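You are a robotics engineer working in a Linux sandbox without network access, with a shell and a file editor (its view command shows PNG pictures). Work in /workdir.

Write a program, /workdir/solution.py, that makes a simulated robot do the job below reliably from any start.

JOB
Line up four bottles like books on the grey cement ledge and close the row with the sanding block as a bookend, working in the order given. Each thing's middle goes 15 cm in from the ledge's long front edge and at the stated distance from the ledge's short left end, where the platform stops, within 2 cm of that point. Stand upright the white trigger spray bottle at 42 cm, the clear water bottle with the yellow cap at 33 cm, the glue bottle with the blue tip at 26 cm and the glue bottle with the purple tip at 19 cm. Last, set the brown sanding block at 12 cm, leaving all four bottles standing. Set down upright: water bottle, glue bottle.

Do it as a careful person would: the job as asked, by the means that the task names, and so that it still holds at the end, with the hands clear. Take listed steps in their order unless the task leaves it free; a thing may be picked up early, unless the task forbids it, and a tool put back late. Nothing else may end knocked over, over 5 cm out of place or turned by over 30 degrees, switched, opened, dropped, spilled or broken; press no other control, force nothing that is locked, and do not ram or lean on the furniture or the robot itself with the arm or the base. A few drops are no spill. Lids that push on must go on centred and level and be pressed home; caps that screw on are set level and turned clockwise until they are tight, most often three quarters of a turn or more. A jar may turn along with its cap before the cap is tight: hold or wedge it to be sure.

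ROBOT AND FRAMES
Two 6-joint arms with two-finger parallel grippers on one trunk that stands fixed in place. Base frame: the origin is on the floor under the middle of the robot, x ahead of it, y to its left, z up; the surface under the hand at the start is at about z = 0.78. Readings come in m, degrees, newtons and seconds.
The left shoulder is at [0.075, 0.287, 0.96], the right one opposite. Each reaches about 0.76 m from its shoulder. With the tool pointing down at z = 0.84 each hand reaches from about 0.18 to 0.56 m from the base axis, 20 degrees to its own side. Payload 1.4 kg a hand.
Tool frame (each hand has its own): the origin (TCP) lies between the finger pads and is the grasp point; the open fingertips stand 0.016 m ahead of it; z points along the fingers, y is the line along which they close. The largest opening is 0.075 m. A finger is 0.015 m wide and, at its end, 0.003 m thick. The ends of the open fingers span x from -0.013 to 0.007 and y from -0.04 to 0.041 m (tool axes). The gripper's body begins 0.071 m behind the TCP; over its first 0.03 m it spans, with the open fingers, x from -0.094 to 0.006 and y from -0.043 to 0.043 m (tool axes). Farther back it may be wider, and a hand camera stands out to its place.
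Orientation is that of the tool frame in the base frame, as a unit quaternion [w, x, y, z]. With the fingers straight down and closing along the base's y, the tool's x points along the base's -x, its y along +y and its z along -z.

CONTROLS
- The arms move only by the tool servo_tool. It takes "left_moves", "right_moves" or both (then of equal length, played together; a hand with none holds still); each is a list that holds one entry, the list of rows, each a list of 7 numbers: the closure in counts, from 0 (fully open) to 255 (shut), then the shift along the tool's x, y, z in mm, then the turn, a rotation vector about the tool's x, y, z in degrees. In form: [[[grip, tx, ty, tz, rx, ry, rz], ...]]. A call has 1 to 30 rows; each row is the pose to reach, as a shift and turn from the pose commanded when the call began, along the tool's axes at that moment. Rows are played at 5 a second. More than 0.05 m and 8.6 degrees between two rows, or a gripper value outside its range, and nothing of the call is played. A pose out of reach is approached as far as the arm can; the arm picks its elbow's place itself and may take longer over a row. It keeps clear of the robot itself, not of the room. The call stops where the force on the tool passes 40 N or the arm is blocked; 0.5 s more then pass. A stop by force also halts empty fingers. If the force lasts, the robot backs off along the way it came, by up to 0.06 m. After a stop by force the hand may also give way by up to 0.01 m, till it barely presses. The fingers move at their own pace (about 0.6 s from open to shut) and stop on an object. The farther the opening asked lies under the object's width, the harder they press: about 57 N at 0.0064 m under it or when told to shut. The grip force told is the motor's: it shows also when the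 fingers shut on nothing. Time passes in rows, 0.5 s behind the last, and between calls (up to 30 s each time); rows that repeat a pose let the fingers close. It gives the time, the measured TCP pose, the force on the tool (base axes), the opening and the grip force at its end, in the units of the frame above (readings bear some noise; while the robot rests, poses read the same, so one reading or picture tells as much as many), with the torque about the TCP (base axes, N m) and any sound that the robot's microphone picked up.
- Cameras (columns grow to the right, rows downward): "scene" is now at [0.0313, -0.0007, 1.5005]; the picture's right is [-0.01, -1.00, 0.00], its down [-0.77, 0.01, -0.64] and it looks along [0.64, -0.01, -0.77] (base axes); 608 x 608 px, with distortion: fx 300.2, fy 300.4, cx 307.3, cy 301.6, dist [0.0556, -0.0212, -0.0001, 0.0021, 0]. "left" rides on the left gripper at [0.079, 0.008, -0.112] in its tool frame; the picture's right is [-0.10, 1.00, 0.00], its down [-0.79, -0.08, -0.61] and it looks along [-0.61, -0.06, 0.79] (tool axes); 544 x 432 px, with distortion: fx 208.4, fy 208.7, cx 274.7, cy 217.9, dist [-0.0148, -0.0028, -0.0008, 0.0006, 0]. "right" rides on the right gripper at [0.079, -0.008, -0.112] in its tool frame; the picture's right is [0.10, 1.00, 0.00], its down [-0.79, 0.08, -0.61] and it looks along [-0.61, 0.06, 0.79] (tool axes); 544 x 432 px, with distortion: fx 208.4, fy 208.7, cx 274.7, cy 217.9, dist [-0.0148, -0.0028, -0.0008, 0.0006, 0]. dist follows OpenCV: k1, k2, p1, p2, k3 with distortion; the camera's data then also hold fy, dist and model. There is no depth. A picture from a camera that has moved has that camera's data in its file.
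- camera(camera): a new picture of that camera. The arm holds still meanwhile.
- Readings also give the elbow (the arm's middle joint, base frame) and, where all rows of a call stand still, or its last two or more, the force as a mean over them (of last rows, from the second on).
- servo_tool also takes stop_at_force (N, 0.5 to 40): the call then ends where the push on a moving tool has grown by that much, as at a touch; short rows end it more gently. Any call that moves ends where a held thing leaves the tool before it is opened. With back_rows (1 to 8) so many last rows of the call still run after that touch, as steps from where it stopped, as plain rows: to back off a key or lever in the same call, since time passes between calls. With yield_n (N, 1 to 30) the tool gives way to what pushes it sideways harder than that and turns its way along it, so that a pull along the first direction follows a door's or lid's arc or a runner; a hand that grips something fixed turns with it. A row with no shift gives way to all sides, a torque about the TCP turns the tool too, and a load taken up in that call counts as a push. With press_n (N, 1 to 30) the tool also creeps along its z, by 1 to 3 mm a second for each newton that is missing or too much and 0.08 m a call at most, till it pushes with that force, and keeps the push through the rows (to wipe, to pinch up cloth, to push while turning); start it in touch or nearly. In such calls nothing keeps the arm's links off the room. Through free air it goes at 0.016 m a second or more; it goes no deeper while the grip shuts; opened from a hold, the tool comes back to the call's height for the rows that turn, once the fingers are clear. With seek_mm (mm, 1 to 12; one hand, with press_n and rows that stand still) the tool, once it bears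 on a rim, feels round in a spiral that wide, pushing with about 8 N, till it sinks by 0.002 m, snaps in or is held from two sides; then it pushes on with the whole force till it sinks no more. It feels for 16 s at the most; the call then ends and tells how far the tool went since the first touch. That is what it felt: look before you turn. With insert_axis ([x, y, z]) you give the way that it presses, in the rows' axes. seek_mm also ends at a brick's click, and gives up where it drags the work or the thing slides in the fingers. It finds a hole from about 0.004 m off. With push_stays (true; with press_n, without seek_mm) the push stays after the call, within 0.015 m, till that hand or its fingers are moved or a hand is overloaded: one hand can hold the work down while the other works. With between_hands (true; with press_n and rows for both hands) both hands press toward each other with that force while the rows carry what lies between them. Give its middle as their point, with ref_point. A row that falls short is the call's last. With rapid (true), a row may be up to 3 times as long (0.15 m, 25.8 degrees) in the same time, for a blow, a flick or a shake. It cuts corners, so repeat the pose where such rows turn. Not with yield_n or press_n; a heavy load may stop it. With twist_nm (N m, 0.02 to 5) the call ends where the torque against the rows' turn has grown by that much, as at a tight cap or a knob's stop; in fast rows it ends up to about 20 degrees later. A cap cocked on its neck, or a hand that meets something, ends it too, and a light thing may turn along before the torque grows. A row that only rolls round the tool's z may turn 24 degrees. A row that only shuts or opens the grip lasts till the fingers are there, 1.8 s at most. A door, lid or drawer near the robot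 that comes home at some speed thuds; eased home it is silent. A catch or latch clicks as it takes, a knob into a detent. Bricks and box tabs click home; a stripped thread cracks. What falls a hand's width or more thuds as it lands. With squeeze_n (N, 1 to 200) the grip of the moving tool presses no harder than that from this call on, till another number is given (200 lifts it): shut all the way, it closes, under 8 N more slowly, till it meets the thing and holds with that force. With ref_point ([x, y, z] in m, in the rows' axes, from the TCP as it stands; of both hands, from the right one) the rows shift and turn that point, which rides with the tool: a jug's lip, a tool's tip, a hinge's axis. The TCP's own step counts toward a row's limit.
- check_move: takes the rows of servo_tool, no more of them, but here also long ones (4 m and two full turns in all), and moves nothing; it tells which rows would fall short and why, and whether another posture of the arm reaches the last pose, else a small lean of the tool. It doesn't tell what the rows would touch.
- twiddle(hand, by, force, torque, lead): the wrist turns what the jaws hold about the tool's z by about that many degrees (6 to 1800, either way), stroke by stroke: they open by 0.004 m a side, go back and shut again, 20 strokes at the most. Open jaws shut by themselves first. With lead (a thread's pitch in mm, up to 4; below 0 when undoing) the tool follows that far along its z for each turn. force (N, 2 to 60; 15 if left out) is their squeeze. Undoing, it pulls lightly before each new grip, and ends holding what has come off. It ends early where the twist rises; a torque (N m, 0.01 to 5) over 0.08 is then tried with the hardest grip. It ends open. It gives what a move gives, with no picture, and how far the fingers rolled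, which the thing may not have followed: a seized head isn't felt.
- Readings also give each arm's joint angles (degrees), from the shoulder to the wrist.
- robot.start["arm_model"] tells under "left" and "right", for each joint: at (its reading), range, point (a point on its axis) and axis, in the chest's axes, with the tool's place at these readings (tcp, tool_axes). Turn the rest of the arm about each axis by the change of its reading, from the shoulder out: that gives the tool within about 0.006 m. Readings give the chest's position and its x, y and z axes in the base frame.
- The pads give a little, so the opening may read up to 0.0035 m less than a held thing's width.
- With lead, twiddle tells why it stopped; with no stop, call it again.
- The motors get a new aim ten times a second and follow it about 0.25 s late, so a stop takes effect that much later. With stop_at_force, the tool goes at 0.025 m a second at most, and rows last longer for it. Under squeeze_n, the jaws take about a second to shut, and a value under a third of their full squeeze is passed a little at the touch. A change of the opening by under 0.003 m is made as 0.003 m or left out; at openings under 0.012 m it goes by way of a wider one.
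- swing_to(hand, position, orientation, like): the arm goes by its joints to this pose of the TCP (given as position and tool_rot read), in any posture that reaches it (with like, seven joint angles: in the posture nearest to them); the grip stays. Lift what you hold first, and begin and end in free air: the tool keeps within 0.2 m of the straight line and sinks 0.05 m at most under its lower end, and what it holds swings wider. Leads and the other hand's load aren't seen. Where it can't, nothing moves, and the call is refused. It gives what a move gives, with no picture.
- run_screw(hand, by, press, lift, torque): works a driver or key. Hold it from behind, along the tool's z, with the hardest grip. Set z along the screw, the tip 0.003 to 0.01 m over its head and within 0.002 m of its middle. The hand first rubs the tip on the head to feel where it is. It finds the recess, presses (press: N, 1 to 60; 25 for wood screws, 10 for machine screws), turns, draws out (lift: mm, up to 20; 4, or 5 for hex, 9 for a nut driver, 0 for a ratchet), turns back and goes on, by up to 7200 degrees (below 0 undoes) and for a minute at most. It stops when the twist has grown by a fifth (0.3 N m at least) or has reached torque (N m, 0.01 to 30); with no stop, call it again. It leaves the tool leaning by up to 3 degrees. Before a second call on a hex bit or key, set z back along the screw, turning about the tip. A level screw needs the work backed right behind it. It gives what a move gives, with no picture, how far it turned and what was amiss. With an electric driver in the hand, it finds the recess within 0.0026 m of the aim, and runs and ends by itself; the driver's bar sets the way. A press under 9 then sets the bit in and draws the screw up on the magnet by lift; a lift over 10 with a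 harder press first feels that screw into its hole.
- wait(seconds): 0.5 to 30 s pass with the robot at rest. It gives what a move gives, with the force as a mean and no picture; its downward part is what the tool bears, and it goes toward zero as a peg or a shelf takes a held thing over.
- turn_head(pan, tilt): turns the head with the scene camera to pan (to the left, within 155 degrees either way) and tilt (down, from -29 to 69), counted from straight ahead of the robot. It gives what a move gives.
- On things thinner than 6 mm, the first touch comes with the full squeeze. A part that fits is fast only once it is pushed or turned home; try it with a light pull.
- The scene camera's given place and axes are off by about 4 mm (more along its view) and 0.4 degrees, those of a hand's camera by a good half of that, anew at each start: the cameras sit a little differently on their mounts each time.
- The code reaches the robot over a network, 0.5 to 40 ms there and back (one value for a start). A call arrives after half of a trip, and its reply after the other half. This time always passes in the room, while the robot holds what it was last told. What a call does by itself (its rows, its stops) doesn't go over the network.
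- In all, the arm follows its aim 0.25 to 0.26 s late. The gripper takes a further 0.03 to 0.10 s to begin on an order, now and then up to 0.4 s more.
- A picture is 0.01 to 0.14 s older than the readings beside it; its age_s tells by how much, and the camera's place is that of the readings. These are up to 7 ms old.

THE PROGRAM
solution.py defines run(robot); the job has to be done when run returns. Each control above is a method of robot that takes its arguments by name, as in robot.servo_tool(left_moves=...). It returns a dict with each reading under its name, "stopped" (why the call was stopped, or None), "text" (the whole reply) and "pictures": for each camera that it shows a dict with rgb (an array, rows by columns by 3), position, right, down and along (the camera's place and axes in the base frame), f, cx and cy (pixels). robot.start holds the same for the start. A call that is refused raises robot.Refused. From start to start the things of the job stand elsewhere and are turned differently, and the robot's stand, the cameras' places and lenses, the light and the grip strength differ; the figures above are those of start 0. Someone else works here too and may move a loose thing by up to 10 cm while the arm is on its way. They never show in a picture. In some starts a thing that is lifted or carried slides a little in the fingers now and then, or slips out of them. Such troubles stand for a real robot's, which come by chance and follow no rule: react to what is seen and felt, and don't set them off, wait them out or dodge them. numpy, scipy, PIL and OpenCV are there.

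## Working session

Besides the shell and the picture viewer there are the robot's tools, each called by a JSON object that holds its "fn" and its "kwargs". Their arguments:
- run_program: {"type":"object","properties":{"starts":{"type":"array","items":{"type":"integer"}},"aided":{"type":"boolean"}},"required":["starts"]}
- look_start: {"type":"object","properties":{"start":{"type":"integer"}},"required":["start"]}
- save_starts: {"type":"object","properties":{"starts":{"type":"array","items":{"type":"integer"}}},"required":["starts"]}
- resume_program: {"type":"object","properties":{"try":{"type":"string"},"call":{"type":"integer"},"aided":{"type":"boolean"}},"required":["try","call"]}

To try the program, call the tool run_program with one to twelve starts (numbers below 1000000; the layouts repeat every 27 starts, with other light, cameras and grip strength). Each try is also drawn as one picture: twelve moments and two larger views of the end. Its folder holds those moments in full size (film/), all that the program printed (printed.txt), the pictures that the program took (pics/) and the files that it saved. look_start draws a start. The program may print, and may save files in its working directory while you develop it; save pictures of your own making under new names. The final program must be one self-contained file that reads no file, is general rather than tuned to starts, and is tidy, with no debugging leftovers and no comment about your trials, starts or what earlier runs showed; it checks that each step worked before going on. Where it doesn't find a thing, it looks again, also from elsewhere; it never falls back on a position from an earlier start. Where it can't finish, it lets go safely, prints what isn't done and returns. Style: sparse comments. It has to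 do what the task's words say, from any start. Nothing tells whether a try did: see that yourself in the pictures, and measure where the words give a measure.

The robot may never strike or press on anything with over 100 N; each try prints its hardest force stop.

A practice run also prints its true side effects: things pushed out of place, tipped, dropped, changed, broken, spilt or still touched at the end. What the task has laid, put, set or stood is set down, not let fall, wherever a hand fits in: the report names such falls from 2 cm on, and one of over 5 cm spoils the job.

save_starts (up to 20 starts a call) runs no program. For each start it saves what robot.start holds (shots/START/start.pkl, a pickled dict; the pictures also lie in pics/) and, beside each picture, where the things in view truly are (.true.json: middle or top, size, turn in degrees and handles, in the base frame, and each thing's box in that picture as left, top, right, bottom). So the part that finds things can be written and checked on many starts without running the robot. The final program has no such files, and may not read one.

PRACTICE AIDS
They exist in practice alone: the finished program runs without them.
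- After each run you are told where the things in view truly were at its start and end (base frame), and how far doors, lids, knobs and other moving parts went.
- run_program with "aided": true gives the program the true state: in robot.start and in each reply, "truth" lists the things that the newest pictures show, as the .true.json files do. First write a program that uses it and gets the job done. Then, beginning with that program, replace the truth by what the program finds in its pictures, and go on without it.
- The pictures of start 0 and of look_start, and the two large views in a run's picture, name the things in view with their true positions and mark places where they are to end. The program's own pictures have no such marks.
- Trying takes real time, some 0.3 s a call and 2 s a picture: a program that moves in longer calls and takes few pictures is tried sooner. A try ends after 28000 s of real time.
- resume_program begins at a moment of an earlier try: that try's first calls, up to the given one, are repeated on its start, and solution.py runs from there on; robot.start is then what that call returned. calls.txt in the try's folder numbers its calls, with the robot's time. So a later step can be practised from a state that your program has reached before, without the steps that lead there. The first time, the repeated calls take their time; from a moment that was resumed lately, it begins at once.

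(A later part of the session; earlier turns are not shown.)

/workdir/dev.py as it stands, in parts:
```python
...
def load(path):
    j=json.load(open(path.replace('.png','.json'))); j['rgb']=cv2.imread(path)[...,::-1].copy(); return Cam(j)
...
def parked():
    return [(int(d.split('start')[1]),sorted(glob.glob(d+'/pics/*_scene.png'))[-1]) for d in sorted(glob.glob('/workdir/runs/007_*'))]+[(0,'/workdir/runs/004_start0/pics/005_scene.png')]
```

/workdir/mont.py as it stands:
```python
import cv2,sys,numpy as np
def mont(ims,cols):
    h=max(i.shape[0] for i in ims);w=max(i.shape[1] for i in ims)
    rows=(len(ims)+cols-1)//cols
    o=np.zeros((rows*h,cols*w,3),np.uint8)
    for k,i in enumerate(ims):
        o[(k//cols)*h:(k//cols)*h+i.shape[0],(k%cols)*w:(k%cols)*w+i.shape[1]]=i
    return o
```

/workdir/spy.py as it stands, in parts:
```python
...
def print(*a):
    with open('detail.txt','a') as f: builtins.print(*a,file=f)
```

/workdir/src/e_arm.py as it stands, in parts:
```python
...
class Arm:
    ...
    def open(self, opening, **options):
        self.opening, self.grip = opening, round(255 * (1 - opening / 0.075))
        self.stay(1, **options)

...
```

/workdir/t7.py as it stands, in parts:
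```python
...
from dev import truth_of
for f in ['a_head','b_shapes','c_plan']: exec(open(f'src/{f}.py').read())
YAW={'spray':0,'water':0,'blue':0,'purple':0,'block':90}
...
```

```bash
cd /workdir; cat runs/010_start28/detail.txt; tail -12 runs/010_start28/calls.txt | cut -c1-220; grep -H -E "MOVED|STOP" runs/010_*/detail.txt | cut -c1-250; echo; grep -v -E "^  (pre|at|lift |weigh|down|open)" runs/010_start50/detail.txt | sed -n 15,50p; python3 - <<'E'
import pickle,numpy as np
log=pickle.load(open('runs/010_start28/log.pkl','rb'))
for tag,name,kw,rep,tr,held in log[-9:]:
    if name=='servo_tool': print(tag,len(list(kw.values())[0][0]),np.round(list(kw.values())[0][0][-1]),rep['text'][:600].replace('\n',' | ') if rep['stopped'] else (rep['left_position'],rep['left_joint angles']))
E
```

```text
block left 40 [  0.34   0.1  -90.  ] [  0.56   0.31 -60.  ]
  pre miss[ 3 -2  1] W0.0/0.8 w74.9 t-tcp[  3 -55 -53] z0 tilt0
  at miss[-10  10 -18] W0.0/-4.8 w74.9 t-tcp[  1 -39 -27] z0 tilt0
  shut miss[-27  27 -14] W0.0/-11.0 w0.0 t-tcp[  0 -38 -23] z0 tilt0
  lift miss[-19  14   3] W0.3/-5.7 w0.0 t-tcp[ -3 -39 -26] z0 tilt0
  weigh miss[-19  13   4] W-5.7/-10.4 w0.0 t-tcp[ -3 -40 -25] z0 tilt0
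  weigh miss[-18  11   6] W-10.4/-15.0 w0.0 t-tcp[ -2 -41 -23] z0 tilt0
  weigh miss[-18   9   7] W-15.0/-19.4 w0.0 t-tcp[ -2 -43 -22] z0 tilt0
  weigh miss[-17   7  11] W-19.4/-22.9 w0.0 t-tcp[ -1 -45 -18] z0 tilt0
  lifted miss[-7 -3  5] W-19.4/-19.9 w0.0 t-tcp[ -2 -43 -24] z0 tilt0
  carried miss[0 0 0] W-19.4/-19.4 w0.0 t-tcp[-22 -83  -5] z0 tilt0
STOP stopped in row 12 (left hand): the force on the tool passed its limit at 101 N (the readings are from after the stop); the commanded pose is now the measured one
  over miss[0 0 0] W-19.4/-19.4 w0.0 t-tcp[-22 -83  -5] z0 tilt0
18 31.6 s servo_tool
19 32.7 s servo_tool
20 33.8 s servo_tool
21 34.9 s servo_tool
22 36.0 s servo_tool
23 37.0 s servo_tool
24 37.9 s servo_tool
25 38.8 s servo_tool
26 38.8 s camera
27 41.8 s servo_tool
28 41.8 s camera
29 41.8 s camera
runs/010_start28/detail.txt:STOP stopped in row 12 (left hand): the force on the tool passed its limit at 101 N (the readings are from after the stop); the commanded pose is now the measured one

spray right 82 [  0.47  -0.09 -15.  ] [ 4.9e-01 -1.0e-02  7.5e+01]
  shut miss[0 1 1] W0.0/0.3 w32.0 t-tcp[  6   0 -69] z-1 tilt2
  lifted miss[-1  0  1] W7.7/7.4 w32.0 t-tcp[  6  -1 -73] z16 tilt2
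  carried miss[-2  1 -6] W7.7/7.0 w32.0 t-tcp[ -2  -6 -71] z23 tilt4
  over miss[-1  1  0] W7.7/8.1 w32.0 t-tcp[ -4  -6 -70] z15 tilt6
  rest miss[ 0  1 -2] W0.0/0.5 w32.0 t-tcp[ -3  -6 -67] z-1 tilt5
  err [-15.  -8.] tilt 0 yaw 179.0 maxcost 0.0 trim [-0.1  0.3 -0.7  1.3  0.6 -0.3]
spray left 62 [ 0.48 -0.02 -1.  ] [ 0.49 -0.01  0.  ]
  shut miss[-2  8 -3] W0.0/-1.0 w23.8 t-tcp[  -3    8 -123] z0 tilt0
  lifted miss[0 1 1] W7.5/7.7 w23.8 t-tcp[  -4   14 -126] z11 tilt3
  carried miss[ 0 -1 -5] W7.5/7.3 w23.8 t-tcp[  -5   10 -125] z18 tilt3
  over miss[0 0 1] W7.5/7.7 w23.8 t-tcp[  -5   13 -125] z12 tilt3
  rest miss[-1  2 -6] W0.0/0.1 w23.8 t-tcp[  -3   12 -122] z-1 tilt3
  err [-2. 16.] tilt 0 yaw 177.0 maxcost 0.0 trim [ 0.  -0.2  0.2  0.4 -0.  -0.2]
spray left 62 [ 0.49  0.   -3.  ] [ 0.49 -0.01  0.  ]
  shut miss[ 0  6 -2] W0.0/-0.2 w23.8 t-tcp[   0    8 -122] z0 tilt1
  lifted miss[-1  0 -2] W8.1/7.8 w23.8 t-tcp[  -1   12 -126] z14 tilt2
  carried miss[ 1 -1 -4] W8.1/7.2 w23.8 t-tcp[   2   12 -125] z18 tilt2
  over miss[ 0  1 -2] W8.1/8.3 w23.8 t-tcp[  -1   14 -125] z15 tilt3
  rest miss[ 0  3 -6] W0.0/0.3 w23.8 t-tcp[   2   13 -122] z0 tilt3
  err [ 2. 16.] tilt 0 yaw 177.0 maxcost 0.0 trim [-0.1  0.6 -0.9  1.4  0.4 -0.1]
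spray left 62 [ 0.49  0.   -3.  ] [ 0.49 -0.01  0.  ]
  shut miss[-2  6 -1] W0.0/0.1 w23.8 t-tcp[  -1    8 -121] z0 tilt0
  lifted miss[-1  0  0] W8.2/8.1 w23.8 t-tcp[   0   12 -125] z14 tilt2
  carried miss[ 1  1 -3] W8.2/7.4 w23.8 t-tcp[   2   11 -124] z17 tilt2
  over miss[ 1  0 -2] W8.2/8.0 w23.8 t-tcp[   0   11 -124] z16 tilt2
  rest miss[ 1  1 -5] W0.0/0.2 w23.8 t-tcp[   1   12 -121] z-1 tilt2
  err [ 1. 17.] tilt 0 yaw 177.0 maxcost 0.0 trim [ 0.  -0.  -0.2  0.8  0.2 -0.1]
spray left 62 [ 0.49  0.   -3.  ] [ 0.49 -0.01  0.  ]
  shut miss[ 0  5 -1] W0.0/0.3 w23.8 t-tcp[   0    8 -121] z0 tilt1
  lifted miss[-1  0  1] W7.6/7.9 w23.8 t-tcp[  -1   11 -126] z12 tilt2
  carried miss[ 3  0 -6] W7.6/7.3 w23.8 t-tcp[   3   12 -124] z21 tilt2
  over miss[ 0  1 -1] W7.6/7.6 w23.8 t-tcp[   2   12 -124] z15 tilt3
  rest miss[ 1  3 -4] W0.0/0.8 w23.8 t-tcp[   3   14 -120] z-1 tilt3
  err [ 4. 17.] tilt 0 yaw 176.0 maxcost 0.0 trim [-0.1  0.3 -0.9  0.7  0.4 -0.1]
spray left 62 [ 0.49  0.   -4.  ] [ 0.49 -0.01  0.  ]
lift 3 [255.  14. -11.   3.   2.   3.  -1.] ([0.3549, 0.104, 0.8169], [23.8, 16.3, 0.0, 130.7, 10.8, 55.8, -65.3])
lift 3 [255.  12. -10.   3.   2.   3.  -1.] ([0.3539, 0.1056, 0.8131], [23.9, 16.9, 0.0, 130.7, 10.9, 56.2, -65.3])
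lift 2 [255.  -2. -10.  -9.   2.  -1.  -5.] ([0.3534, 0.1077, 0.8167], [23.3, 16.3, 0.0, 130.2, 12.3, 55.9, -63.5])
lift 2 [255.  -7.   1.  -5.  -0.  -2.  -1.] ([0.349, 0.1121, 0.8178], [22.6, 15.8, 0.0, 130.4, 13.6, 55.4, -62.2])
lift 2 [255.  -7.   1.  -3.  -0.  -2.   0.] ([0.3445, 0.1157, 0.8188], [21.9, 15.4, 0.0, 130.7, 14.9, 54.6, -61.8])
carry 25 [255. 122. 208. -85. -11.  -8. -27.] time_s: 41.8 | left_position: [0.3896, 0.1912, 0.7998] | left_tool_rot: [0.186, 0.613, 0.698, -0.319] | left_force: [4.7, 0.9, 0.6] | left_moment: [-0.09, 0.01, -0.05] | left_grip_width: 0.0 | left_finger_force: 0.2 | left_joint angles: [4.7, 34.4, 0.0, 107.2, 44.4, 47.0, -80.3] | left_elbow: [0.228, 0.2859, 1.1779] | right_position: [0.2498, -0.4815, 1.1193] | right_tool_rot: [0.37, 0.239, 0.892, -0.1] | right_force: [0.5, 0.1, 0.7] | right_moment: [0.01, 0.01, -0.01] | right_grip_width: 0.0749 | right_finger_force: 0.0 | right_joint angles: [-50.2, -25.0, 0.0, 99.8, 62.0, 75.9, -14.7] | right_elbow: [0.001, -0.2289, 1.1991
```

```bash
cd /workdir; grep -A32 "^spray" runs/010_start40/detail.txt | grep -v -E "^  (pre|weigh|down|open)" | head -24; for d in runs/010_*; do echo $d $(grep "^  err" $d/detail.txt | sed 's/tilt.*//; s/  err//' | tr -d '\n'); done
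```

```text
spray right 82 [  0.53  -0.28 -15.  ] [ 0.54 -0.13 45.  ]
  at miss[0 0 0] W0.0/0.1 w44.0 t-tcp[  8   1 -70] z-1 tilt3
  shut miss[0 1 0] W0.0/0.2 w32.2 t-tcp[  6   2 -70] z-1 tilt3
  lift miss[ 1 -1 16] W4.5/5.4 w32.2 t-tcp[  5   0 -74] z-1 tilt3
  lifted miss[-1  0 -3] W8.6/8.5 w32.2 t-tcp[  8   0 -75] z18 tilt1
  carried miss[-1  1 -7] W8.6/7.8 w31.9 t-tcp[  6   4 -75] z20 tilt3
  over miss[0 0 0] W8.6/9.1 w31.9 t-tcp[  5   3 -74] z14 tilt3
  rest miss[ 1 -2 -4] W0.0/0.0 w31.9 t-tcp[  7   2 -71] z-1 tilt2
  err [2. 8.] tilt 0 yaw 145.0 maxcost 0.0 trim [ 0.1  0.4  0.   1.3  0.1 -0. ]
water right 78 [ 0.68 -0.14 60.  ] [  0.54  -0.02 -15.  ]
  at miss[1 0 3] W0.0/-0.0 w58.0 t-tcp[  1   0 -98] z0 tilt0
  shut miss[1 0 3] W0.0/-0.3 w29.8 t-tcp[  4  -2 -97] z-1 tilt2
  lift miss[ 2  1 13] W4.0/3.6 w29.8 t-tcp[   2   -2 -101] z5 tilt3
  lifted miss[ 4  1 14] W3.6/4.1 w29.8 t-tcp[  1  -2 -99] z5 tilt4
  carried miss[ 0 -5 11] W3.6/4.7 w29.8 t-tcp[  2 -10 -97] z10 tilt5
  over miss[-1  0  0] W3.6/3.3 w29.8 t-tcp[  4 -10 -99] z19 tilt5
  rest miss[0 0 1] W0.0/0.6 w29.8 t-tcp[  4 -12 -95] z-1 tilt5
  err [  3. -23.] tilt 0 yaw 99.0 maxcost 4.3 trim [-0.1 -1.1 -3.2  2.9 -0.1  0.7]
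water left 78 [ 5.4e-01 -5.0e-02 -6.0e+01] [ 5.4e-01 -2.0e-02 -6.0e+01]
  at miss[1 0 0] W0.0/-0.1 w58.6 t-tcp[   1    0 -101] z0 tilt0
  shut miss[1 1 0] W0.0/-0.1 w30.7 t-tcp[   2    1 -100] z0 tilt1
  lift miss[0 1 9] W4.0/4.7 w30.7 t-tcp[   0    2 -103] z7 tilt2
runs/010_start28
runs/010_start30 [ 1. -6.] [7. 6.] [ 3. -0.] [5. 9.] [-2. 11.] [-0. -0.] [-2. -3.] [-8. 4.] [ 2. -0.]
runs/010_start33 [8. 1.] [-1. 5.] [-2. 5.] [-4. 2.] [5. 5.] [2. 3.] [7. 4.] [ 1. -2.]
runs/010_start35 [ 1. -0.] [-9. -2.] [-3. 2.] [-3. 8.] [-3. 1.] [-4. -1.] [-9. -1.] [1. 2.]
runs/010_start40 [ 6. -0.] [2. 8.] [ 3. -23.] [-4. -0.] [-4. -0.] [105. -91.] [-2. -5.] [-1. -3.] [ 3. -6.]
runs/010_start42 [-2. -4.] [-15. 1.] [-1. 5.] [-7. -0.] [-3. -2.] [-2. -0.] [-1. 3.] [ 1. -1.]
runs/010_start47 [-3. -1.] [ 1. -5.] [-17. -0.] [-1. 2.] [ 8. -10.] [-2. -2.] [ 0. -4.] [-2. -0.] [-1. -1.]
runs/010_start50 [ 7. -9.] [-11. -0.] [-15. -8.] [-2. 16.] [ 2. 16.] [ 1. 17.] [ 4. 17.] [ 3. 17.] [ 3. 16.] [ 1. 18.] [ 2. 18.] [ 2. 17.]
```

```bash
cd /workdir; grep -B14 -A16 "105\." runs/010_start40/detail.txt | cut -c1-110; python3 - <<'E'
import pickle,numpy as np,glob,collections
keys=collections.Counter()
for d in sorted(glob.glob('runs/0[01][09]_*')):
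    log=pickle.load(open(d+'/log.pkl','rb'))
    prev=None
    for i,(tag,name,kw,rep,tr,held) in enumerate(log):
        for k in rep:
            if not k.startswith(('left_','right_','chest','head','time','text','stopped')): keys[k[:70]]+=1; print(d,i,tag,k[:60],str(rep[k])[:120])
        if prev:
            for n in tr:
                if n in prev and n!=held and 'centre' in tr[n] and n not in('lid','spray bottle trigger') and np.linalg.norm(np.array(tr[n]['centre'])-prev[n]['centre'])>0.006: print(d,i,tag,'moved',n,prev[n]['centre'],tr[n]['centre'],'held',held)
        prev=tr
E
```

```text
  open miss[ 0  0 -1] W0.0/0.3 w53.9 t-tcp[ -4   0 -56] z0 tilt0
  err [-4. -0.] tilt 0 yaw 1.0 maxcost 2.0 trim [-0.2  0.3 -0.1  0.3  0.  -0. ]
purple left 78 [  0.68   0.05 -45.  ] [  0.57   0.14 -60.  ]
  pre miss[1 1 6] W0.0/0.2 w53.9 t-tcp[ 50 -48 -65] z0 tilt0
  at miss[ 1  0 -1] W0.0/0.0 w53.9 t-tcp[  1   0 -58] z0 tilt0
  shut miss[ 0  1 -1] W0.0/-0.0 w29.1 t-tcp[  2   2 -57] z0 tilt2
  lift miss[ 1  1 15] W2.0/2.7 w29.1 t-tcp[  1   2 -60] z0 tilt3
  weigh miss[0 0 0] W2.7/2.7 w0.0 t-tcp[  -7    5 -100] z0 tilt2
  lifted miss[0 0 0] W2.7/2.7 w0.0 t-tcp[  -7    5 -100] z0 tilt2
  carried miss[ -5   3 -19] W2.7/-1.1 w0.0 t-tcp[100 -88 -96] z0 tilt0
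  over miss[0 0 0] W2.7/2.5 w0.0 t-tcp[105 -91 -77] z0 tilt0
  down miss[-1  0  0] W2.7/2.5 w0.0 t-tcp[104 -91 -57] z0 tilt0
  rest miss[ 6 -2 19] W0.0/2.0 w0.0 t-tcp[111 -93 -35] z0 tilt0
  open miss[ 6 -2 20] W0.0/2.3 w54.6 t-tcp[111 -93 -34] z0 tilt0
  err [105. -91.] tilt 0 yaw 89.0 maxcost 0.0 trim [-0.   1.   0.7  2.7  1.  -0.1]
purple left 78 [  0.68   0.05 -46.  ] [  0.57   0.14 -60.  ]
  pre miss[ 7 -2 22] W0.0/2.4 w54.6 t-tcp[ 54 -52 -50] z0 tilt0
  at miss[ 1 -1  1] W0.0/0.0 w54.6 t-tcp[  1  -1 -56] z0 tilt0
  shut miss[1 0 0] W0.0/0.3 w29.1 t-tcp[  3   1 -56] z0 tilt1
  lift miss[ 2 -1 17] W2.0/2.9 w29.1 t-tcp[  0   1 -59] z0 tilt3
  weigh miss[ 0 -1 10] W2.9/3.6 w29.1 t-tcp[  1   1 -59] z7 tilt2
  weigh miss[-1  1  2] W3.6/3.4 w29.1 t-tcp[  3   1 -58] z15 tilt1
  lifted miss[-1  0 -1] W3.6/3.3 w29.1 t-tcp[  3   0 -58] z19 tilt1
  carried miss[ 0  0 -5] W3.6/2.5 w29.1 t-tcp[  1  -4 -53] z27 tilt2
  over miss[0 0 0] W3.6/3.6 w29.1 t-tcp[  1  -3 -53] z22 tilt2
  down miss[-1 -1 -1] W3.6/3.7 w29.1 t-tcp[  0  -4 -53] z3 tilt2
  rest miss[1 0 1] W0.0/0.1 w29.1 t-tcp[  1  -3 -52] z-1 tilt2
  open miss[ 2 -1  7] W0.0/0.7 w54.2 t-tcp[ -2  -7 -46] z0 tilt1
  err [-2. -5.] tilt 0 yaw 75.0 maxcost 0.0 trim [ 0.1  0.6  0.   1.4  0.1 -0.1]
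purple left 50 [0.57 0.14 0.  ] [  0.54   0.11 -75.  ]
  pre miss[ 3 -2  9] W0.0/0.9 w54.2 t-tcp[ 56  -2 -95] z0 tilt0
runs/009_start27 1 first taken 
runs/009_start27 2 first left joints allow a turn about the tool's z of [110.0, -140.0]
runs/009_start27 3 first right joints allow a turn about the tool's z of [140.0, -110.0]
runs/009_start27 4 survey taken 
runs/009_start27 5 go left joints allow a turn about the tool's z of [110.0, -140.0]
runs/009_start27 6 go left joints allow a turn about the tool's z of [20.0, -220.0]
runs/009_start27 7 pre taken 
runs/009_start27 8 pre taken 
runs/009_start27 9 in left joints allow a turn about the tool's z of [30.0, -210.0]
runs/009_start27 10 at taken 
runs/009_start27 11 shut left joints allow a turn about the tool's z of [30.0, -210.0]
runs/009_start27 12 shut taken 
runs/009_start27 13 lift left joints allow a turn about the tool's z of [30.0, -210.0]
runs/009_start27 14 lift left joints allow a turn about the tool's z of [30.0, -210.0]
runs/009_start27 15 lift left joints allow a turn about the tool's z of [30.0, -210.0]
runs/009_start27 16 lifted taken 
runs/009_start27 17 carry left joints allow a turn about the tool's z of [30.0, -210.0]
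runs/009_start27 18 carry left joints allow a turn about the tool's z of [30.0, -210.0]
runs/009_start27 19 carry left joints allow a turn about the tool's z of [30.0, -210.0]
runs/009_start27 20 over taken 
runs/009_start27 21 over taken 
runs/009_start27 22 down left joints allow a turn about the tool's z of [30.0, -210.0]
runs/009_start27 23 down left joints allow a turn about the tool's z of [30.0, -210.0]
runs/009_start27 24 down taken 
runs/009_start27 25 open left joints allow a turn about the tool's z of [30.0, -210.0]
runs/009_start27 26 out left joints allow a turn about the tool's z of [20.0, -220.0]
runs/009_start27 27 out taken 
runs/009_start27 28 out left joints allow a turn about the tool's z of [120.0, -140.0]
runs/009_start27 29 survey taken 
runs/009_start27 30 go left joints allow a turn about the tool's z of [120.0, -140.0]
runs/009_start27 31 go left joints allow a turn about the tool's z of [90.0, -150.0]
runs/009_start27 32 go left joints allow a turn about the tool's z of [90.0, -150.0]
runs/009_start27 33 go left joints allow a turn about the tool's z of [90.0, -150.0]
runs/009_start27 34 go left joints allow a turn about the tool's z of [90.0, -150.0]
runs/009_start27 35 pre taken 
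runs/009_start27 36 pre taken 
runs/009_start27 37 in left joints allow a turn about the tool's z of [90.0, -140.0]
runs/009_start27 38 in left joints allow a turn about the tool's z of [90.0, -140.0]
runs/009_start27 39 in left joints allow a turn about the tool's z of [90.0, -140.0]
runs/009_start27 40 in left joints allow a turn about the tool's z of [90.0, -140.0]
runs/009_start27 41 at taken 
runs/009_start27 42 shut left joints allow a turn about the tool's z of [90.0, -140.0]
runs/009_start27 43 shut taken 
runs/009_start27 44 lift left joints allow a turn about the tool's z of [90.0, -140.0]
runs/009_start27 45 lift left joints allow a turn about the tool's z of [90.0, -140.0]
runs/009_start27 46 lift left joints allow a turn about the tool's z of [90.0, -140.0]
runs/009_start27 47 lift left joints allow a turn about the tool's z of [90.0, -140.0]
runs/009_start27 48 lift left joints allow a turn about the tool's z of [90.0, -140.0]
runs/009_start27 49 lift left joints allow a turn about the tool's z of [90.0, -140.0]
runs/009_start27 50 lift left joints allow a turn about the tool's z of [90.0, -140.0]
runs/009_start27 51 lifted taken 
runs/009_start27 52 carry left joints allow a turn about the tool's z of [150.0, -80.0]
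runs/009_start27 53 carry left joints allow a turn about the tool's z of [150.0, -80.0]
runs/009_start27 54 carry left joints allow a turn about the tool's z of [150.0, -80.0]
runs/009_start27 55 carry left joints allow a turn about the tool's z of [150.0, -80.0]
runs/009_start27 56 over taken 
runs/009_start27 57 over taken 
runs/009_start27 58 down left joints allow a turn about the tool's z of [150.0, -80.0]
runs/009_start27 59 down left joints allow a turn about the tool's z of [150.0, -80.0]
runs/009_start27 60 down taken 
runs/009_start27 61 open left joints allow a turn about the tool's z of [150.0, -80.0]
runs/009_start27 62 out left joints allow a turn about the tool's z of [170.0, -70.0]
runs/009_start27 63 out taken 
runs/009_start27 64 out left joints allow a turn about the tool's z of [110.0, -140.0]
runs/009_start27 65 survey taken 
runs/009_start27 66 go right joints allow a turn about the tool's z of [140.0, -110.0]
runs/009_start27 67 go right joints allow a turn about the tool's z of [110.0, -130.0]
runs/009_start27 68 pre taken 
runs/009_start27 68 pre moved tile shard [0.791, -0.347, 0.775] [0.923, -0.216, 0.775] held None
runs/009_start27 69 pre taken 
runs/009_start27 70 in right joints allow a turn about the tool's z of [110.0, -120.0]
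runs/009_start27 71 at taken 
runs/009_start27 71 at moved mortar crumb [0.933, -0.097, 0.779] [0.875, -0.248, 0.775] held None
runs/009_start27 72 shut right joints allow a turn about the tool's z of [110.0, -120.0]
runs/009_start27 73 shut taken 
runs/009_start27 74 lift right joints allow a turn about the tool's z of [110.0, -120.0]
runs/009_start27 75 lift right joints allow a turn about the tool's z of [110.0, -120.0]
runs/009_start27 76 lifted taken 
runs/009_start27 77 carry right joints allow a turn about the tool's z of [80.0, -150.0]
runs/009_start27 78 carry right joints allow a turn about the tool's z of [70.0, -170.0]
runs/009_start27 79 carry right joints allow a turn about the tool's z of [70.0, -170.0]
runs/009_start27 80 carry right joints allow a turn about the tool's z of [70.0, -170.0]
runs/009_start27 81 over taken 
runs/009_start27 82 over taken 
runs/009_start27 83 down right joints allow a turn about the tool's z of [70.0, -170.0]
runs/009_start27 84 down right joints allow a turn about the tool's z of [70.0, -170.0]
runs/009_start27 85 down taken 
runs/009_start27 86 open right joints allow a turn about the tool's z of [70.0, -170.0]
runs/009_start27 87 out right joints allow a turn about the tool's z of [50.0, -190.0]
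runs/009_start27 88 out taken 
runs/009_start27 89 out right joints allow a turn about the tool's z of [140.0, -110.0]
runs/009_start27 90 survey taken 
runs/009_start27 91 go left joints allow a turn about the tool's z of [110.0, -140.0]
runs/009_start27 92 go left joints allow a turn about the tool's z of [50.0, -180.0]
runs/009_start27 93 go left joints allow a turn about the tool's z of [50.0, -180.0]
runs/009_start27 94 pre taken 
runs/009_start27 95 pre taken 
runs/009_start27 96 in left joints allow a turn about the tool's z of [60.0, -170.0]
runs/009_start27 97 at taken 
runs/009_start27 98 shut left joints allow a turn about the tool's z of [60.0, -170.0]
runs/009_start27 99 shut taken 
runs/009_start27 100 lift left joints allow a turn about the tool's z of [60.0, -170.0]
runs/009_start27 101 lift left joints allow a turn about the tool's z of [60.0, -170.0]
runs/009_start27 102 lift left joints allow a turn about the tool's z of [60.0, -170.0]
runs/009_start27 103 lift left joints allow a turn about the tool's z of [60.0, -170.0]
runs/009_start27 104 lift left joints allow a turn about the tool's z of [60.0, -170.0]
runs/009_start27 105 lift left joints allow a turn about the tool's z of [60.0, -170.0]
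runs/009_start27 106 lifted taken 
runs/009_start27 107 carry left joints allow a turn about the tool's z of [60.0, -180.0]
runs/009_start27 108 over taken 
runs/009_start27 109 over taken 
runs/009_start27 110 down left joints allow a turn about the tool's z of [60.0, -180.0]
runs/009_start27 111 down left joints allow a turn about the tool's z of [60.0, -180.0]
runs/009_start27 112 down taken 
runs/009_start27 113 open left joints allow a turn about the tool's z of [60.0, -180.0]
runs/009_start27 114 out left joints allow a turn about the tool's z of [50.0, -190.0]
runs/009_start27 115 out taken 
runs/009_start27 116 out left joints allow a turn about the tool's z of [120.0, -140.0]
runs/009_start27 117 survey taken 
runs/009_start27 118 go left joints allow a turn about the tool's z of [120.0, -140.0]
runs/009_start27 119 go left joints allow a turn about the tool's z of [90.0, -150.0]
runs/009_start27 119 go moved mortar lump [0.845, -0.341, 0.778] [0.797, -0.276, 0.783] held None
runs/009_start27 119 go moved mortar crumb [0.875, -0.248, 0.775] [0.933, -0.097, 0.779] held None
runs/009_start27 120 go left joints allow a turn about the tool's z of [90.0, -150.0]
runs/009_start27 121 pre taken 
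runs/009_start27 122 pre taken 
runs/009_start27 123 in left joints allow a turn about the tool's z of [90.0, -140.0]
runs/009_start27 123 in moved tile shard [0.923, -0.216, 0.775] [0.791, -0.347, 0.775] held None
runs/009_start27 124 in left joints allow a turn about the tool's z of [90.0, -140.0]
runs/009_start27 125 at taken 
runs/009_start27 126 shut left joints allow a turn about the tool's z of [90.0, -140.0]
runs/009_start27 127 shut taken 
runs/009_start27 128 lift left joints allow a turn about the tool's z of [90.0, -140.0]
runs/009_start27 129 lift left joints allow a turn about the tool's z of [90.0, -140.0]
runs/009_start27 130 lift left joints allow a turn about the tool's z of [90.0, -140.0]
runs/009_start27 131 lift left joints allow a turn about the tool's z of [90.0, -140.0]
runs/009_start27 132 lift left joints allow a turn about the tool's z of [90.0, -140.0]
runs/009_start27 133 lift left joints allow a turn about the tool's z of [90.0, -140.0]
runs/009_start27 134 lifted taken 
runs/009_start27 135 carry left joints allow a turn about the tool's z of [60.0, -180.0]
runs/009_start27 136 carry left joints allow a turn about the tool's z of [60.0, -180.0]
runs/009_start27 137 over taken 
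runs/009_start27 138 over taken 
runs/009_start27 139 down left joints allow a turn about the tool's z of [60.0, -180.0]
runs/009_start27 140 down left joints allow a turn about the tool's z of [60.0, -180.0]
runs/009_start27 141 down taken 
runs/009_start27 142 open left joints allow a turn about the tool's z of [60.0, -180.0]
runs/009_start27 143 out left joints allow a turn about the tool's z of [50.0, -190.0]
runs/009_start27 144 out taken 
runs/009_start27 145 out left joints allow a turn about the tool's z of [120.0, -140.0]
runs/009_start27 146 survey taken 
runs/009_start27 147 go left joints allow a turn about the tool's z of [120.0, -140.0]
runs/009_start27 148 go left joints allow a turn about the tool's z of [130.0, -110.0]
runs/009_start27 149 go left joints allow a turn about the tool's z of [130.0, -110.0]
runs/009_start27 150 pre taken 
runs/009_start27 151 pre taken 
runs/009_start27 152 in left joints allow a turn about the tool's z of [130.0, -110.0]
runs/009_start27 153 at taken 
runs/009_start27 154 shut left joints allow a turn about the tool's z of [130.0, -110.0]
runs/009_start27 155 shut taken 
runs/009_start27 156 lift left joints allow a turn about the tool's z of [130.0, -110.0]
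runs/009_start27 157 lift left joints allow a turn about the tool's z of [130.0, -110.0]
runs/009_start27 158 lift left joints allow a turn about the tool's z of [130.0, -110.0]
runs/009_start27 159 lift left joints allow a turn about the tool's z of [130.0, -110.0]
runs/009_start27 160 lift left joints allow a turn about the tool's z of [130.0, -110.0]
runs/009_start27 161 lift left joints allow a turn about the tool's z of [130.0, -110.0]
runs/009_start27 162 lifted taken 
runs/009_start27 163 carry left joints allow a turn about the tool's z of [50.0, -190.0]
runs/009_start27 164 carry left joints allow a turn about the tool's z of [50.0, -190.0]
runs/009_start27 165 over taken 
runs/009_start27 166 over taken 
runs/009_start27 167 down left joints allow a turn about the tool's z of [50.0, -190.0]
runs/009_start27 168 down left joints allow a turn about the tool's z of [50.0, -190.0]
runs/009_start27 169 down taken 
runs/009_start27 170 open left joints allow a turn about the tool's z of [50.0, -190.0]
runs/009_start27 171 out left joints allow a turn about the tool's z of [40.0, -200.0]
runs/009_start27 172 out taken 
runs/009_start27 173 out left joints allow a turn about the tool's z of [120.0, -140.0]
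runs/009_start27 174 survey taken 
runs/009_start27 175 go left joints allow a turn about the tool's z of [120.0, -140.0]
runs/009_start27 176 go left joints allow a turn about the tool's z of [110.0, -130.0]
runs/009_start27 177 go left joints allow a turn about the tool's z of [110.0, -130.0]
runs/009_start27 178 go left joints allow a turn about the tool's z of [110.0, -130.0]
runs/009_start27 179 go left joints allow a turn about the tool's z of [110.0, -130.0]
runs/009_start27 180 pre taken 
runs/009_start27 181 pre taken 
runs/009_start27 182 in left joints allow a turn about the tool's z of [110.0, -120.0]
runs/009_start27 183 in left joints allow a turn about the tool's z of [110.0, -120.0]
runs/009_start27 184 in left joints allow a turn about the tool's z of [110.0, -120.0]
< truncated lines 221-2220 >
...of [150.0, -80.0]
runs/010_start50 154 out taken 
runs/010_start50 155 out left joints allow a turn about the tool's z of [110.0, -140.0]
runs/010_start50 156 survey taken 
runs/010_start50 157 go left joints allow a turn about the tool's z of [110.0, -140.0]
runs/010_start50 158 go left joints allow a turn about the tool's z of [150.0, -90.0]
runs/010_start50 159 go left joints allow a turn about the tool's z of [150.0, -90.0]
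runs/010_start50 160 pre taken 
runs/010_start50 161 pre taken 
runs/010_start50 162 in left joints allow a turn about the tool's z of [140.0, -90.0]
runs/010_start50 163 in left joints allow a turn about the tool's z of [140.0, -90.0]
runs/010_start50 164 at taken 
runs/010_start50 165 shut left joints allow a turn about the tool's z of [140.0, -90.0]
runs/010_start50 166 shut taken 
runs/010_start50 167 lift left joints allow a turn about the tool's z of [140.0, -90.0]
runs/010_start50 168 lift left joints allow a turn about the tool's z of [140.0, -90.0]
runs/010_start50 169 lift left joints allow a turn about the tool's z of [140.0, -90.0]
runs/010_start50 170 lift left joints allow a turn about the tool's z of [140.0, -90.0]
runs/010_start50 171 lift left joints allow a turn about the tool's z of [140.0, -90.0]
runs/010_start50 172 lift left joints allow a turn about the tool's z of [140.0, -90.0]
runs/010_start50 173 lifted taken 
runs/010_start50 174 carry left joints allow a turn about the tool's z of [140.0, -90.0]
runs/010_start50 175 carry left joints allow a turn about the tool's z of [140.0, -90.0]
runs/010_start50 176 over taken 
runs/010_start50 177 over taken 
runs/010_start50 178 down left joints allow a turn about the tool's z of [140.0, -90.0]
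runs/010_start50 179 down left joints allow a turn about the tool's z of [140.0, -90.0]
runs/010_start50 180 down taken 
runs/010_start50 181 open left joints allow a turn about the tool's z of [140.0, -90.0]
runs/010_start50 182 out left joints allow a turn about the tool's z of [150.0, -80.0]
runs/010_start50 183 out taken 
runs/010_start50 184 out left joints allow a turn about the tool's z of [110.0, -140.0]
runs/010_start50 185 survey taken 
runs/010_start50 186 go left joints allow a turn about the tool's z of [110.0, -140.0]
runs/010_start50 187 go left joints allow a turn about the tool's z of [150.0, -90.0]
runs/010_start50 188 go left joints allow a turn about the tool's z of [150.0, -90.0]
runs/010_start50 189 go left joints allow a turn about the tool's z of [150.0, -90.0]
runs/010_start50 190 pre taken 
runs/010_start50 191 pre taken 
runs/010_start50 192 in left joints allow a turn about the tool's z of [140.0, -90.0]
runs/010_start50 193 at taken 
runs/010_start50 194 shut left joints allow a turn about the tool's z of [140.0, -90.0]
runs/010_start50 195 shut taken 
runs/010_start50 196 lift left joints allow a turn about the tool's z of [140.0, -90.0]
runs/010_start50 197 lift left joints allow a turn about the tool's z of [140.0, -90.0]
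runs/010_start50 198 lift left joints allow a turn about the tool's z of [140.0, -90.0]
runs/010_start50 199 lift left joints allow a turn about the tool's z of [140.0, -90.0]
runs/010_start50 200 lift left joints allow a turn about the tool's z of [140.0, -90.0]
runs/010_start50 201 lift left joints allow a turn about the tool's z of [140.0, -90.0]
runs/010_start50 202 lift left joints allow a turn about the tool's z of [140.0, -90.0]
runs/010_start50 203 lifted taken 
runs/010_start50 204 carry left joints allow a turn about the tool's z of [140.0, -90.0]
runs/010_start50 205 carry left joints allow a turn about the tool's z of [140.0, -90.0]
runs/010_start50 206 carry left joints allow a turn about the tool's z of [140.0, -90.0]
runs/010_start50 207 over taken 
runs/010_start50 208 over taken 
runs/010_start50 209 down left joints allow a turn about the tool's z of [140.0, -90.0]
runs/010_start50 210 down left joints allow a turn about the tool's z of [140.0, -90.0]
runs/010_start50 211 down taken 
runs/010_start50 212 open left joints allow a turn about the tool's z of [140.0, -90.0]
runs/010_start50 213 out left joints allow a turn about the tool's z of [150.0, -80.0]
runs/010_start50 214 out taken 
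runs/010_start50 215 out left joints allow a turn about the tool's z of [110.0, -140.0]
runs/010_start50 216 survey taken 
runs/010_start50 217 go left joints allow a turn about the tool's z of [110.0, -140.0]
runs/010_start50 218 go left joints allow a turn about the tool's z of [150.0, -90.0]
runs/010_start50 219 go left joints allow a turn about the tool's z of [150.0, -90.0]
runs/010_start50 220 go left joints allow a turn about the tool's z of [150.0, -90.0]
runs/010_start50 221 pre taken 
runs/010_start50 222 pre taken 
runs/010_start50 223 in left joints allow a turn about the tool's z of [140.0, -100.0]
runs/010_start50 224 at taken 
runs/010_start50 225 shut left joints allow a turn about the tool's z of [140.0, -100.0]
runs/010_start50 226 shut taken 
runs/010_start50 227 lift left joints allow a turn about the tool's z of [140.0, -90.0]
runs/010_start50 228 lift left joints allow a turn about the tool's z of [140.0, -90.0]
runs/010_start50 229 lift left joints allow a turn about the tool's z of [140.0, -90.0]
runs/010_start50 230 lift left joints allow a turn about the tool's z of [140.0, -90.0]
runs/010_start50 231 lift left joints allow a turn about the tool's z of [140.0, -90.0]
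runs/010_start50 232 lift left joints allow a turn about the tool's z of [140.0, -90.0]
runs/010_start50 233 lift left joints allow a turn about the tool's z of [140.0, -90.0]
runs/010_start50 234 lifted taken 
runs/010_start50 235 carry left joints allow a turn about the tool's z of [140.0, -90.0]
runs/010_start50 236 carry left joints allow a turn about the tool's z of [140.0, -90.0]
runs/010_start50 237 carry left joints allow a turn about the tool's z of [140.0, -90.0]
runs/010_start50 238 over taken 
runs/010_start50 239 over taken 
runs/010_start50 240 down left joints allow a turn about the tool's z of [140.0, -90.0]
runs/010_start50 241 down left joints allow a turn about the tool's z of [140.0, -90.0]
runs/010_start50 242 down taken 
runs/010_start50 243 open left joints allow a turn about the tool's z of [140.0, -90.0]
runs/010_start50 244 out left joints allow a turn about the tool's z of [150.0, -80.0]
runs/010_start50 245 out taken 
runs/010_start50 246 out left joints allow a turn about the tool's z of [110.0, -140.0]
runs/010_start50 247 survey taken 
runs/010_start50 248 go left joints allow a turn about the tool's z of [110.0, -140.0]
runs/010_start50 249 go left joints allow a turn about the tool's z of [150.0, -90.0]
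runs/010_start50 250 go left joints allow a turn about the tool's z of [150.0, -90.0]
runs/010_start50 251 pre taken 
runs/010_start50 252 pre taken 
runs/010_start50 253 in left joints allow a turn about the tool's z of [140.0, -90.0]
runs/010_start50 254 at taken 
runs/010_start50 255 shut left joints allow a turn about the tool's z of [140.0, -90.0]
runs/010_start50 256 shut taken 
runs/010_start50 257 lift left joints allow a turn about the tool's z of [140.0, -90.0]
runs/010_start50 258 lift left joints allow a turn about the tool's z of [140.0, -90.0]
runs/010_start50 259 lift left joints allow a turn about the tool's z of [140.0, -90.0]
runs/010_start50 260 lift left joints allow a turn about the tool's z of [140.0, -90.0]
runs/010_start50 261 lift left joints allow a turn about the tool's z of [140.0, -90.0]
runs/010_start50 262 lift left joints allow a turn about the tool's z of [140.0, -90.0]
runs/010_start50 263 lift left joints allow a turn about the tool's z of [140.0, -90.0]
runs/010_start50 264 lifted taken 
runs/010_start50 265 carry left joints allow a turn about the tool's z of [140.0, -90.0]
runs/010_start50 266 carry left joints allow a turn about the tool's z of [140.0, -90.0]
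runs/010_start50 267 over taken 
runs/010_start50 268 over taken 
runs/010_start50 269 down left joints allow a turn about the tool's z of [140.0, -90.0]
runs/010_start50 270 down left joints allow a turn about the tool's z of [140.0, -90.0]
runs/010_start50 271 down taken 
runs/010_start50 272 open left joints allow a turn about the tool's z of [140.0, -90.0]
runs/010_start50 273 out left joints allow a turn about the tool's z of [150.0, -80.0]
runs/010_start50 274 out taken 
runs/010_start50 275 out left joints allow a turn about the tool's z of [110.0, -140.0]
runs/010_start50 276 survey taken 
runs/010_start50 277 go left joints allow a turn about the tool's z of [110.0, -140.0]
runs/010_start50 278 go left joints allow a turn about the tool's z of [150.0, -90.0]
runs/010_start50 279 go left joints allow a turn about the tool's z of [150.0, -90.0]
runs/010_start50 280 go left joints allow a turn about the tool's z of [150.0, -90.0]
runs/010_start50 281 pre taken 
runs/010_start50 282 pre taken 
runs/010_start50 283 in left joints allow a turn about the tool's z of [140.0, -90.0]
runs/010_start50 284 at taken 
runs/010_start50 285 shut left joints allow a turn about the tool's z of [140.0, -90.0]
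runs/010_start50 286 shut taken 
runs/010_start50 287 lift left joints allow a turn about the tool's z of [140.0, -90.0]
runs/010_start50 288 lift left joints allow a turn about the tool's z of [140.0, -90.0]
runs/010_start50 289 lift left joints allow a turn about the tool's z of [140.0, -90.0]
runs/010_start50 290 lift left joints allow a turn about the tool's z of [140.0, -90.0]
runs/010_start50 291 lift left joints allow a turn about the tool's z of [140.0, -90.0]
runs/010_start50 292 lift left joints allow a turn about the tool's z of [140.0, -90.0]
runs/010_start50 293 lift left joints allow a turn about the tool's z of [140.0, -90.0]
runs/010_start50 294 lifted taken 
runs/010_start50 295 carry left joints allow a turn about the tool's z of [140.0, -90.0]
runs/010_start50 296 carry left joints allow a turn about the tool's z of [140.0, -90.0]
runs/010_start50 297 over taken 
runs/010_start50 298 over taken 
runs/010_start50 299 down left joints allow a turn about the tool's z of [140.0, -90.0]
runs/010_start50 300 down left joints allow a turn about the tool's z of [140.0, -90.0]
runs/010_start50 301 down taken 
runs/010_start50 302 open left joints allow a turn about the tool's z of [140.0, -90.0]
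runs/010_start50 303 out left joints allow a turn about the tool's z of [150.0, -80.0]
runs/010_start50 304 out taken 
runs/010_start50 305 out left joints allow a turn about the tool's z of [120.0, -140.0]
runs/010_start50 306 survey taken 
runs/010_start50 307 go left joints allow a turn about the tool's z of [120.0, -140.0]
runs/010_start50 308 go left joints allow a turn about the tool's z of [150.0, -90.0]
runs/010_start50 309 go left joints allow a turn about the tool's z of [150.0, -90.0]
runs/010_start50 310 go left joints allow a turn about the tool's z of [150.0, -90.0]
runs/010_start50 311 pre taken 
runs/010_start50 312 pre taken 
runs/010_start50 313 in left joints allow a turn about the tool's z of [140.0, -90.0]
runs/010_start50 314 at taken 
runs/010_start50 315 shut left joints allow a turn about the tool's z of [140.0, -90.0]
runs/010_start50 316 shut taken 
runs/010_start50 317 lift left joints allow a turn about the tool's z of [140.0, -90.0]
runs/010_start50 318 lift left joints allow a turn about the tool's z of [140.0, -90.0]
runs/010_start50 319 lift left joints allow a turn about the tool's z of [140.0, -90.0]
runs/010_start50 320 lift left joints allow a turn about the tool's z of [140.0, -90.0]
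runs/010_start50 321 lift left joints allow a turn about the tool's z of [140.0, -90.0]
runs/010_start50 322 lift left joints allow a turn about the tool's z of [140.0, -90.0]
runs/010_start50 323 lift left joints allow a turn about the tool's z of [140.0, -90.0]
runs/010_start50 324 lifted taken 
runs/010_start50 325 carry left joints allow a turn about the tool's z of [140.0, -90.0]
runs/010_start50 326 carry left joints allow a turn about the tool's z of [140.0, -90.0]
runs/010_start50 327 carry left joints allow a turn about the tool's z of [140.0, -90.0]
runs/010_start50 328 over taken 
runs/010_start50 329 over taken 
runs/010_start50 330 down left joints allow a turn about the tool's z of [140.0, -90.0]
runs/010_start50 331 down left joints allow a turn about the tool's z of [140.0, -90.0]
runs/010_start50 332 down taken 
runs/010_start50 333 open left joints allow a turn about the tool's z of [140.0, -90.0]
runs/010_start50 334 out left joints allow a turn about the tool's z of [150.0, -80.0]
runs/010_start50 335 out taken 
runs/010_start50 336 out left joints allow a turn about the tool's z of [110.0, -140.0]
runs/010_start50 337 survey taken 
runs/010_start50 338 go left joints allow a turn about the tool's z of [110.0, -140.0]
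runs/010_start50 339 go left joints allow a turn about the tool's z of [150.0, -90.0]
runs/010_start50 340 go left joints allow a turn about the tool's z of [150.0, -90.0]
runs/010_start50 341 pre taken 
runs/010_start50 342 pre taken 
runs/010_start50 343 in left joints allow a turn about the tool's z of [140.0, -90.0]
runs/010_start50 344 in left joints allow a turn about the tool's z of [140.0, -90.0]
runs/010_start50 345 at taken 
runs/010_start50 346 shut left joints allow a turn about the tool's z of [140.0, -90.0]
runs/010_start50 347 shut taken 
runs/010_start50 348 lift left joints allow a turn about the tool's z of [140.0, -90.0]
runs/010_start50 349 lift left joints allow a turn about the tool's z of [140.0, -90.0]
runs/010_start50 350 lift left joints allow a turn about the tool's z of [140.0, -90.0]
runs/010_start50 351 lift left joints allow a turn about the tool's z of [140.0, -90.0]
runs/010_start50 352 lift left joints allow a turn about the tool's z of [140.0, -90.0]
runs/010_start50 353 lift left joints allow a turn about the tool's z of [140.0, -90.0]
runs/010_start50 354 lift left joints allow a turn about the tool's z of [140.0, -90.0]
runs/010_start50 355 lifted taken 
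runs/010_start50 356 carry left joints allow a turn about the tool's z of [140.0, -90.0]
runs/010_start50 357 carry left joints allow a turn about the tool's z of [140.0, -90.0]
runs/010_start50 358 carry left joints allow a turn about the tool's z of [140.0, -90.0]
runs/010_start50 359 over taken 
runs/010_start50 360 over taken 
runs/010_start50 361 down left joints allow a turn about the tool's z of [140.0, -90.0]
runs/010_start50 362 down left joints allow a turn about the tool's z of [140.0, -90.0]
runs/010_start50 363 down taken 
runs/010_start50 364 open left joints allow a turn about the tool's z of [140.0, -90.0]
runs/010_start50 365 out left joints allow a turn about the tool's z of [150.0, -80.0]
runs/010_start50 366 out taken 
runs/010_start50 367 out left joints allow a turn about the tool's z of [110.0, -140.0]
runs/010_start50 368 survey taken 
```

```bash
cd /workdir; python3 - <<'E' | head -20 | cut -c1-420
import pickle,numpy as np,glob
for d in sorted(glob.glob('runs/0[01][09]_*')):
    log=pickle.load(open(d+'/log.pkl','rb'))
    for i,(tag,name,kw,rep,tr,held) in enumerate(log):
        ex={k:v for k,v in rep.items() if not k.startswith(('left_','right_','chest','head','time','text','taken')) and 'joints allow' not in k and v}
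        if ex: print(d,i,tag,ex,rep.get('left_grip_width'))
E
```

```text
runs/010_start28 26 carry {'stopped': 'stopped in row 12 (left hand): the force on the tool passed its limit at 101 N (the readings are from after the stop); the commanded pose is now the measured one', 'stops so far': '1, the hardest at 101 N', 'stopped in row 12 (left hand)': 'the force on the tool passed its limit at 101 N (the readings are from after the stop); the commanded pose is now the measured one'} 0.0
runs/010_start40 60 open {'right hand out of reach, approached as far as the arm can': "row 1 (row 1: the arm can't take that pose from this posture; short by 0.0 m and 3.0 degrees)"} 0.0546
runs/010_start40 170 lift {'stopped': 'stopped in row 3 (left hand): the held thing left the tool; the commanded pose is now the measured one', 'stopped in row 3 (left hand)': 'the held thing left the tool; the commanded pose is now the measured one'} 0.0
```

```bash
cd /workdir; python3 - <<'E' | cut -c1-260
import pickle,numpy as np,glob
log=pickle.load(open('runs/010_start40/log.pkl','rb'))
for i in range(54,66):
    tag,name,kw,rep,tr,held=log[i]
    if name=='servo_tool': print(i,tag,list(kw)[0][:5],np.round(list(kw.values())[0][0][-1],1),rep['right_position'],rep['right_joint angles'],rep['right_grip_width'],rep['right_force'])
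E
cat > vis.py <<'E'
import pickle, json, glob, sys, re
for f in ['a_head','b_shapes','c_plan']: exec(open(f'/workdir/src/{f}.py').read())
from mont import mont
def pic(path):
    j=json.load(open(path.replace('.png','.json'))); j['rgb']=cv2.imread(path)[...,::-1].copy(); return j
def shots(pattern):
    """(run, tag, camera, png, truth, held, last readings)"""
    for d in sorted(glob.glob('/workdir/runs/'+pattern)):
        log=pickle.load(open(d+'/log.pkl','rb')); last=None
        for i,(tag,name,kw,rep,tr,held) in enumerate(log):
            if 'left_position' in rep: last=rep
            if name=='camera': yield d.split('/')[-1],tag,kw['camera'],f"{d}/pics/{i+1:03d}_{kw['camera']}.png",tr,held,last
E
python3 - <<'E'
from vis import *
S=[s for s in shots('010_start3[035]') if s[1]=='pre' and s[2]!='scene']
ims=[cv2.imread(s[3])[::-1,::-1] for s in S[::2][:12]]
ims=[cv2.resize(i,None,fx=.75,fy=.75,interpolation=cv2.INTER_AREA) for i in ims]
cv2.imwrite('v/a.png',np.vstack([np.hstack(ims[k:k+4]) for k in (0,4,8)]))
E
```

```text
54 carry right [255.    2.5   1.2  -0.8  -0.4   0.3   0.4] [0.5402, -0.1296, 1.0065] [9.0, 13.9, 0.0, 120.7, -34.4, 54.4, -6.1] 0.0319 [-0.6, -0.3, -6.0]
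57 down right [ 2.55e+02  2.28e+01  3.10e+00 -1.00e+00 -0.00e+00  1.00e-01  1.00e-01] [0.542, -0.1292, 0.9906] [9.0, 16.3, 0.0, 122.4, -39.3, 54.4, -6.2] 0.0319 [0.8, -0.2, -4.1]
58 down right [255.   79.4  18.6 -17.   -0.5  12.4   9.1] [0.5392, -0.1278, 0.9866] [9.2, 16.5, 0.0, 123.4, -40.6, 54.3, -6.3] 0.0319 [4.0, -1.7, 2.2]
60 open right [105.   0.   0.   0.   0.   0.   0.] [0.5387, -0.1265, 0.9871] [9.3, 16.5, 0.0, 123.3, -40.4, 54.0, -6.4] 0.044 [-0.2, 0.4, 0.4]
61 out right [105.    6.7   2.3 -57.3  -0.5   1.2   1.8] [0.4947, -0.167, 0.966] [3.5, 10.0, 0.0, 135.5, -43.2, 48.6, -6.8] 0.044 [4.3, 0.9, -1.6]
63 out right [ 105.   -64.9  -36.2 -411.7   68.    31.    35.7] [0.2447, -0.4757, 1.097] [-50.6, -27.0, 0.0, 105.4, 60.3, 75.4, -14.6] 0.044 [0.1, 3.3, -5.4]
65 go right [58.  0.  0.  0.  0.  0.  0.] [0.2445, -0.4758, 1.0978] [-50.5, -26.9, 0.0, 105.0, 60.6, 75.6, -14.6] 0.058 [-0.2, 1.3, -2.0][ WARN:0@0.541] global loadsave.cpp:275 findDecoder imread_('/workdir/runs/010_start30/pics/008_left.png'): can't open/read file: check file path/integrity
Traceback (most recent call last):
  File "<stdin>", line 3, in <module>
TypeError: 'NoneType' object is not subscriptable
```

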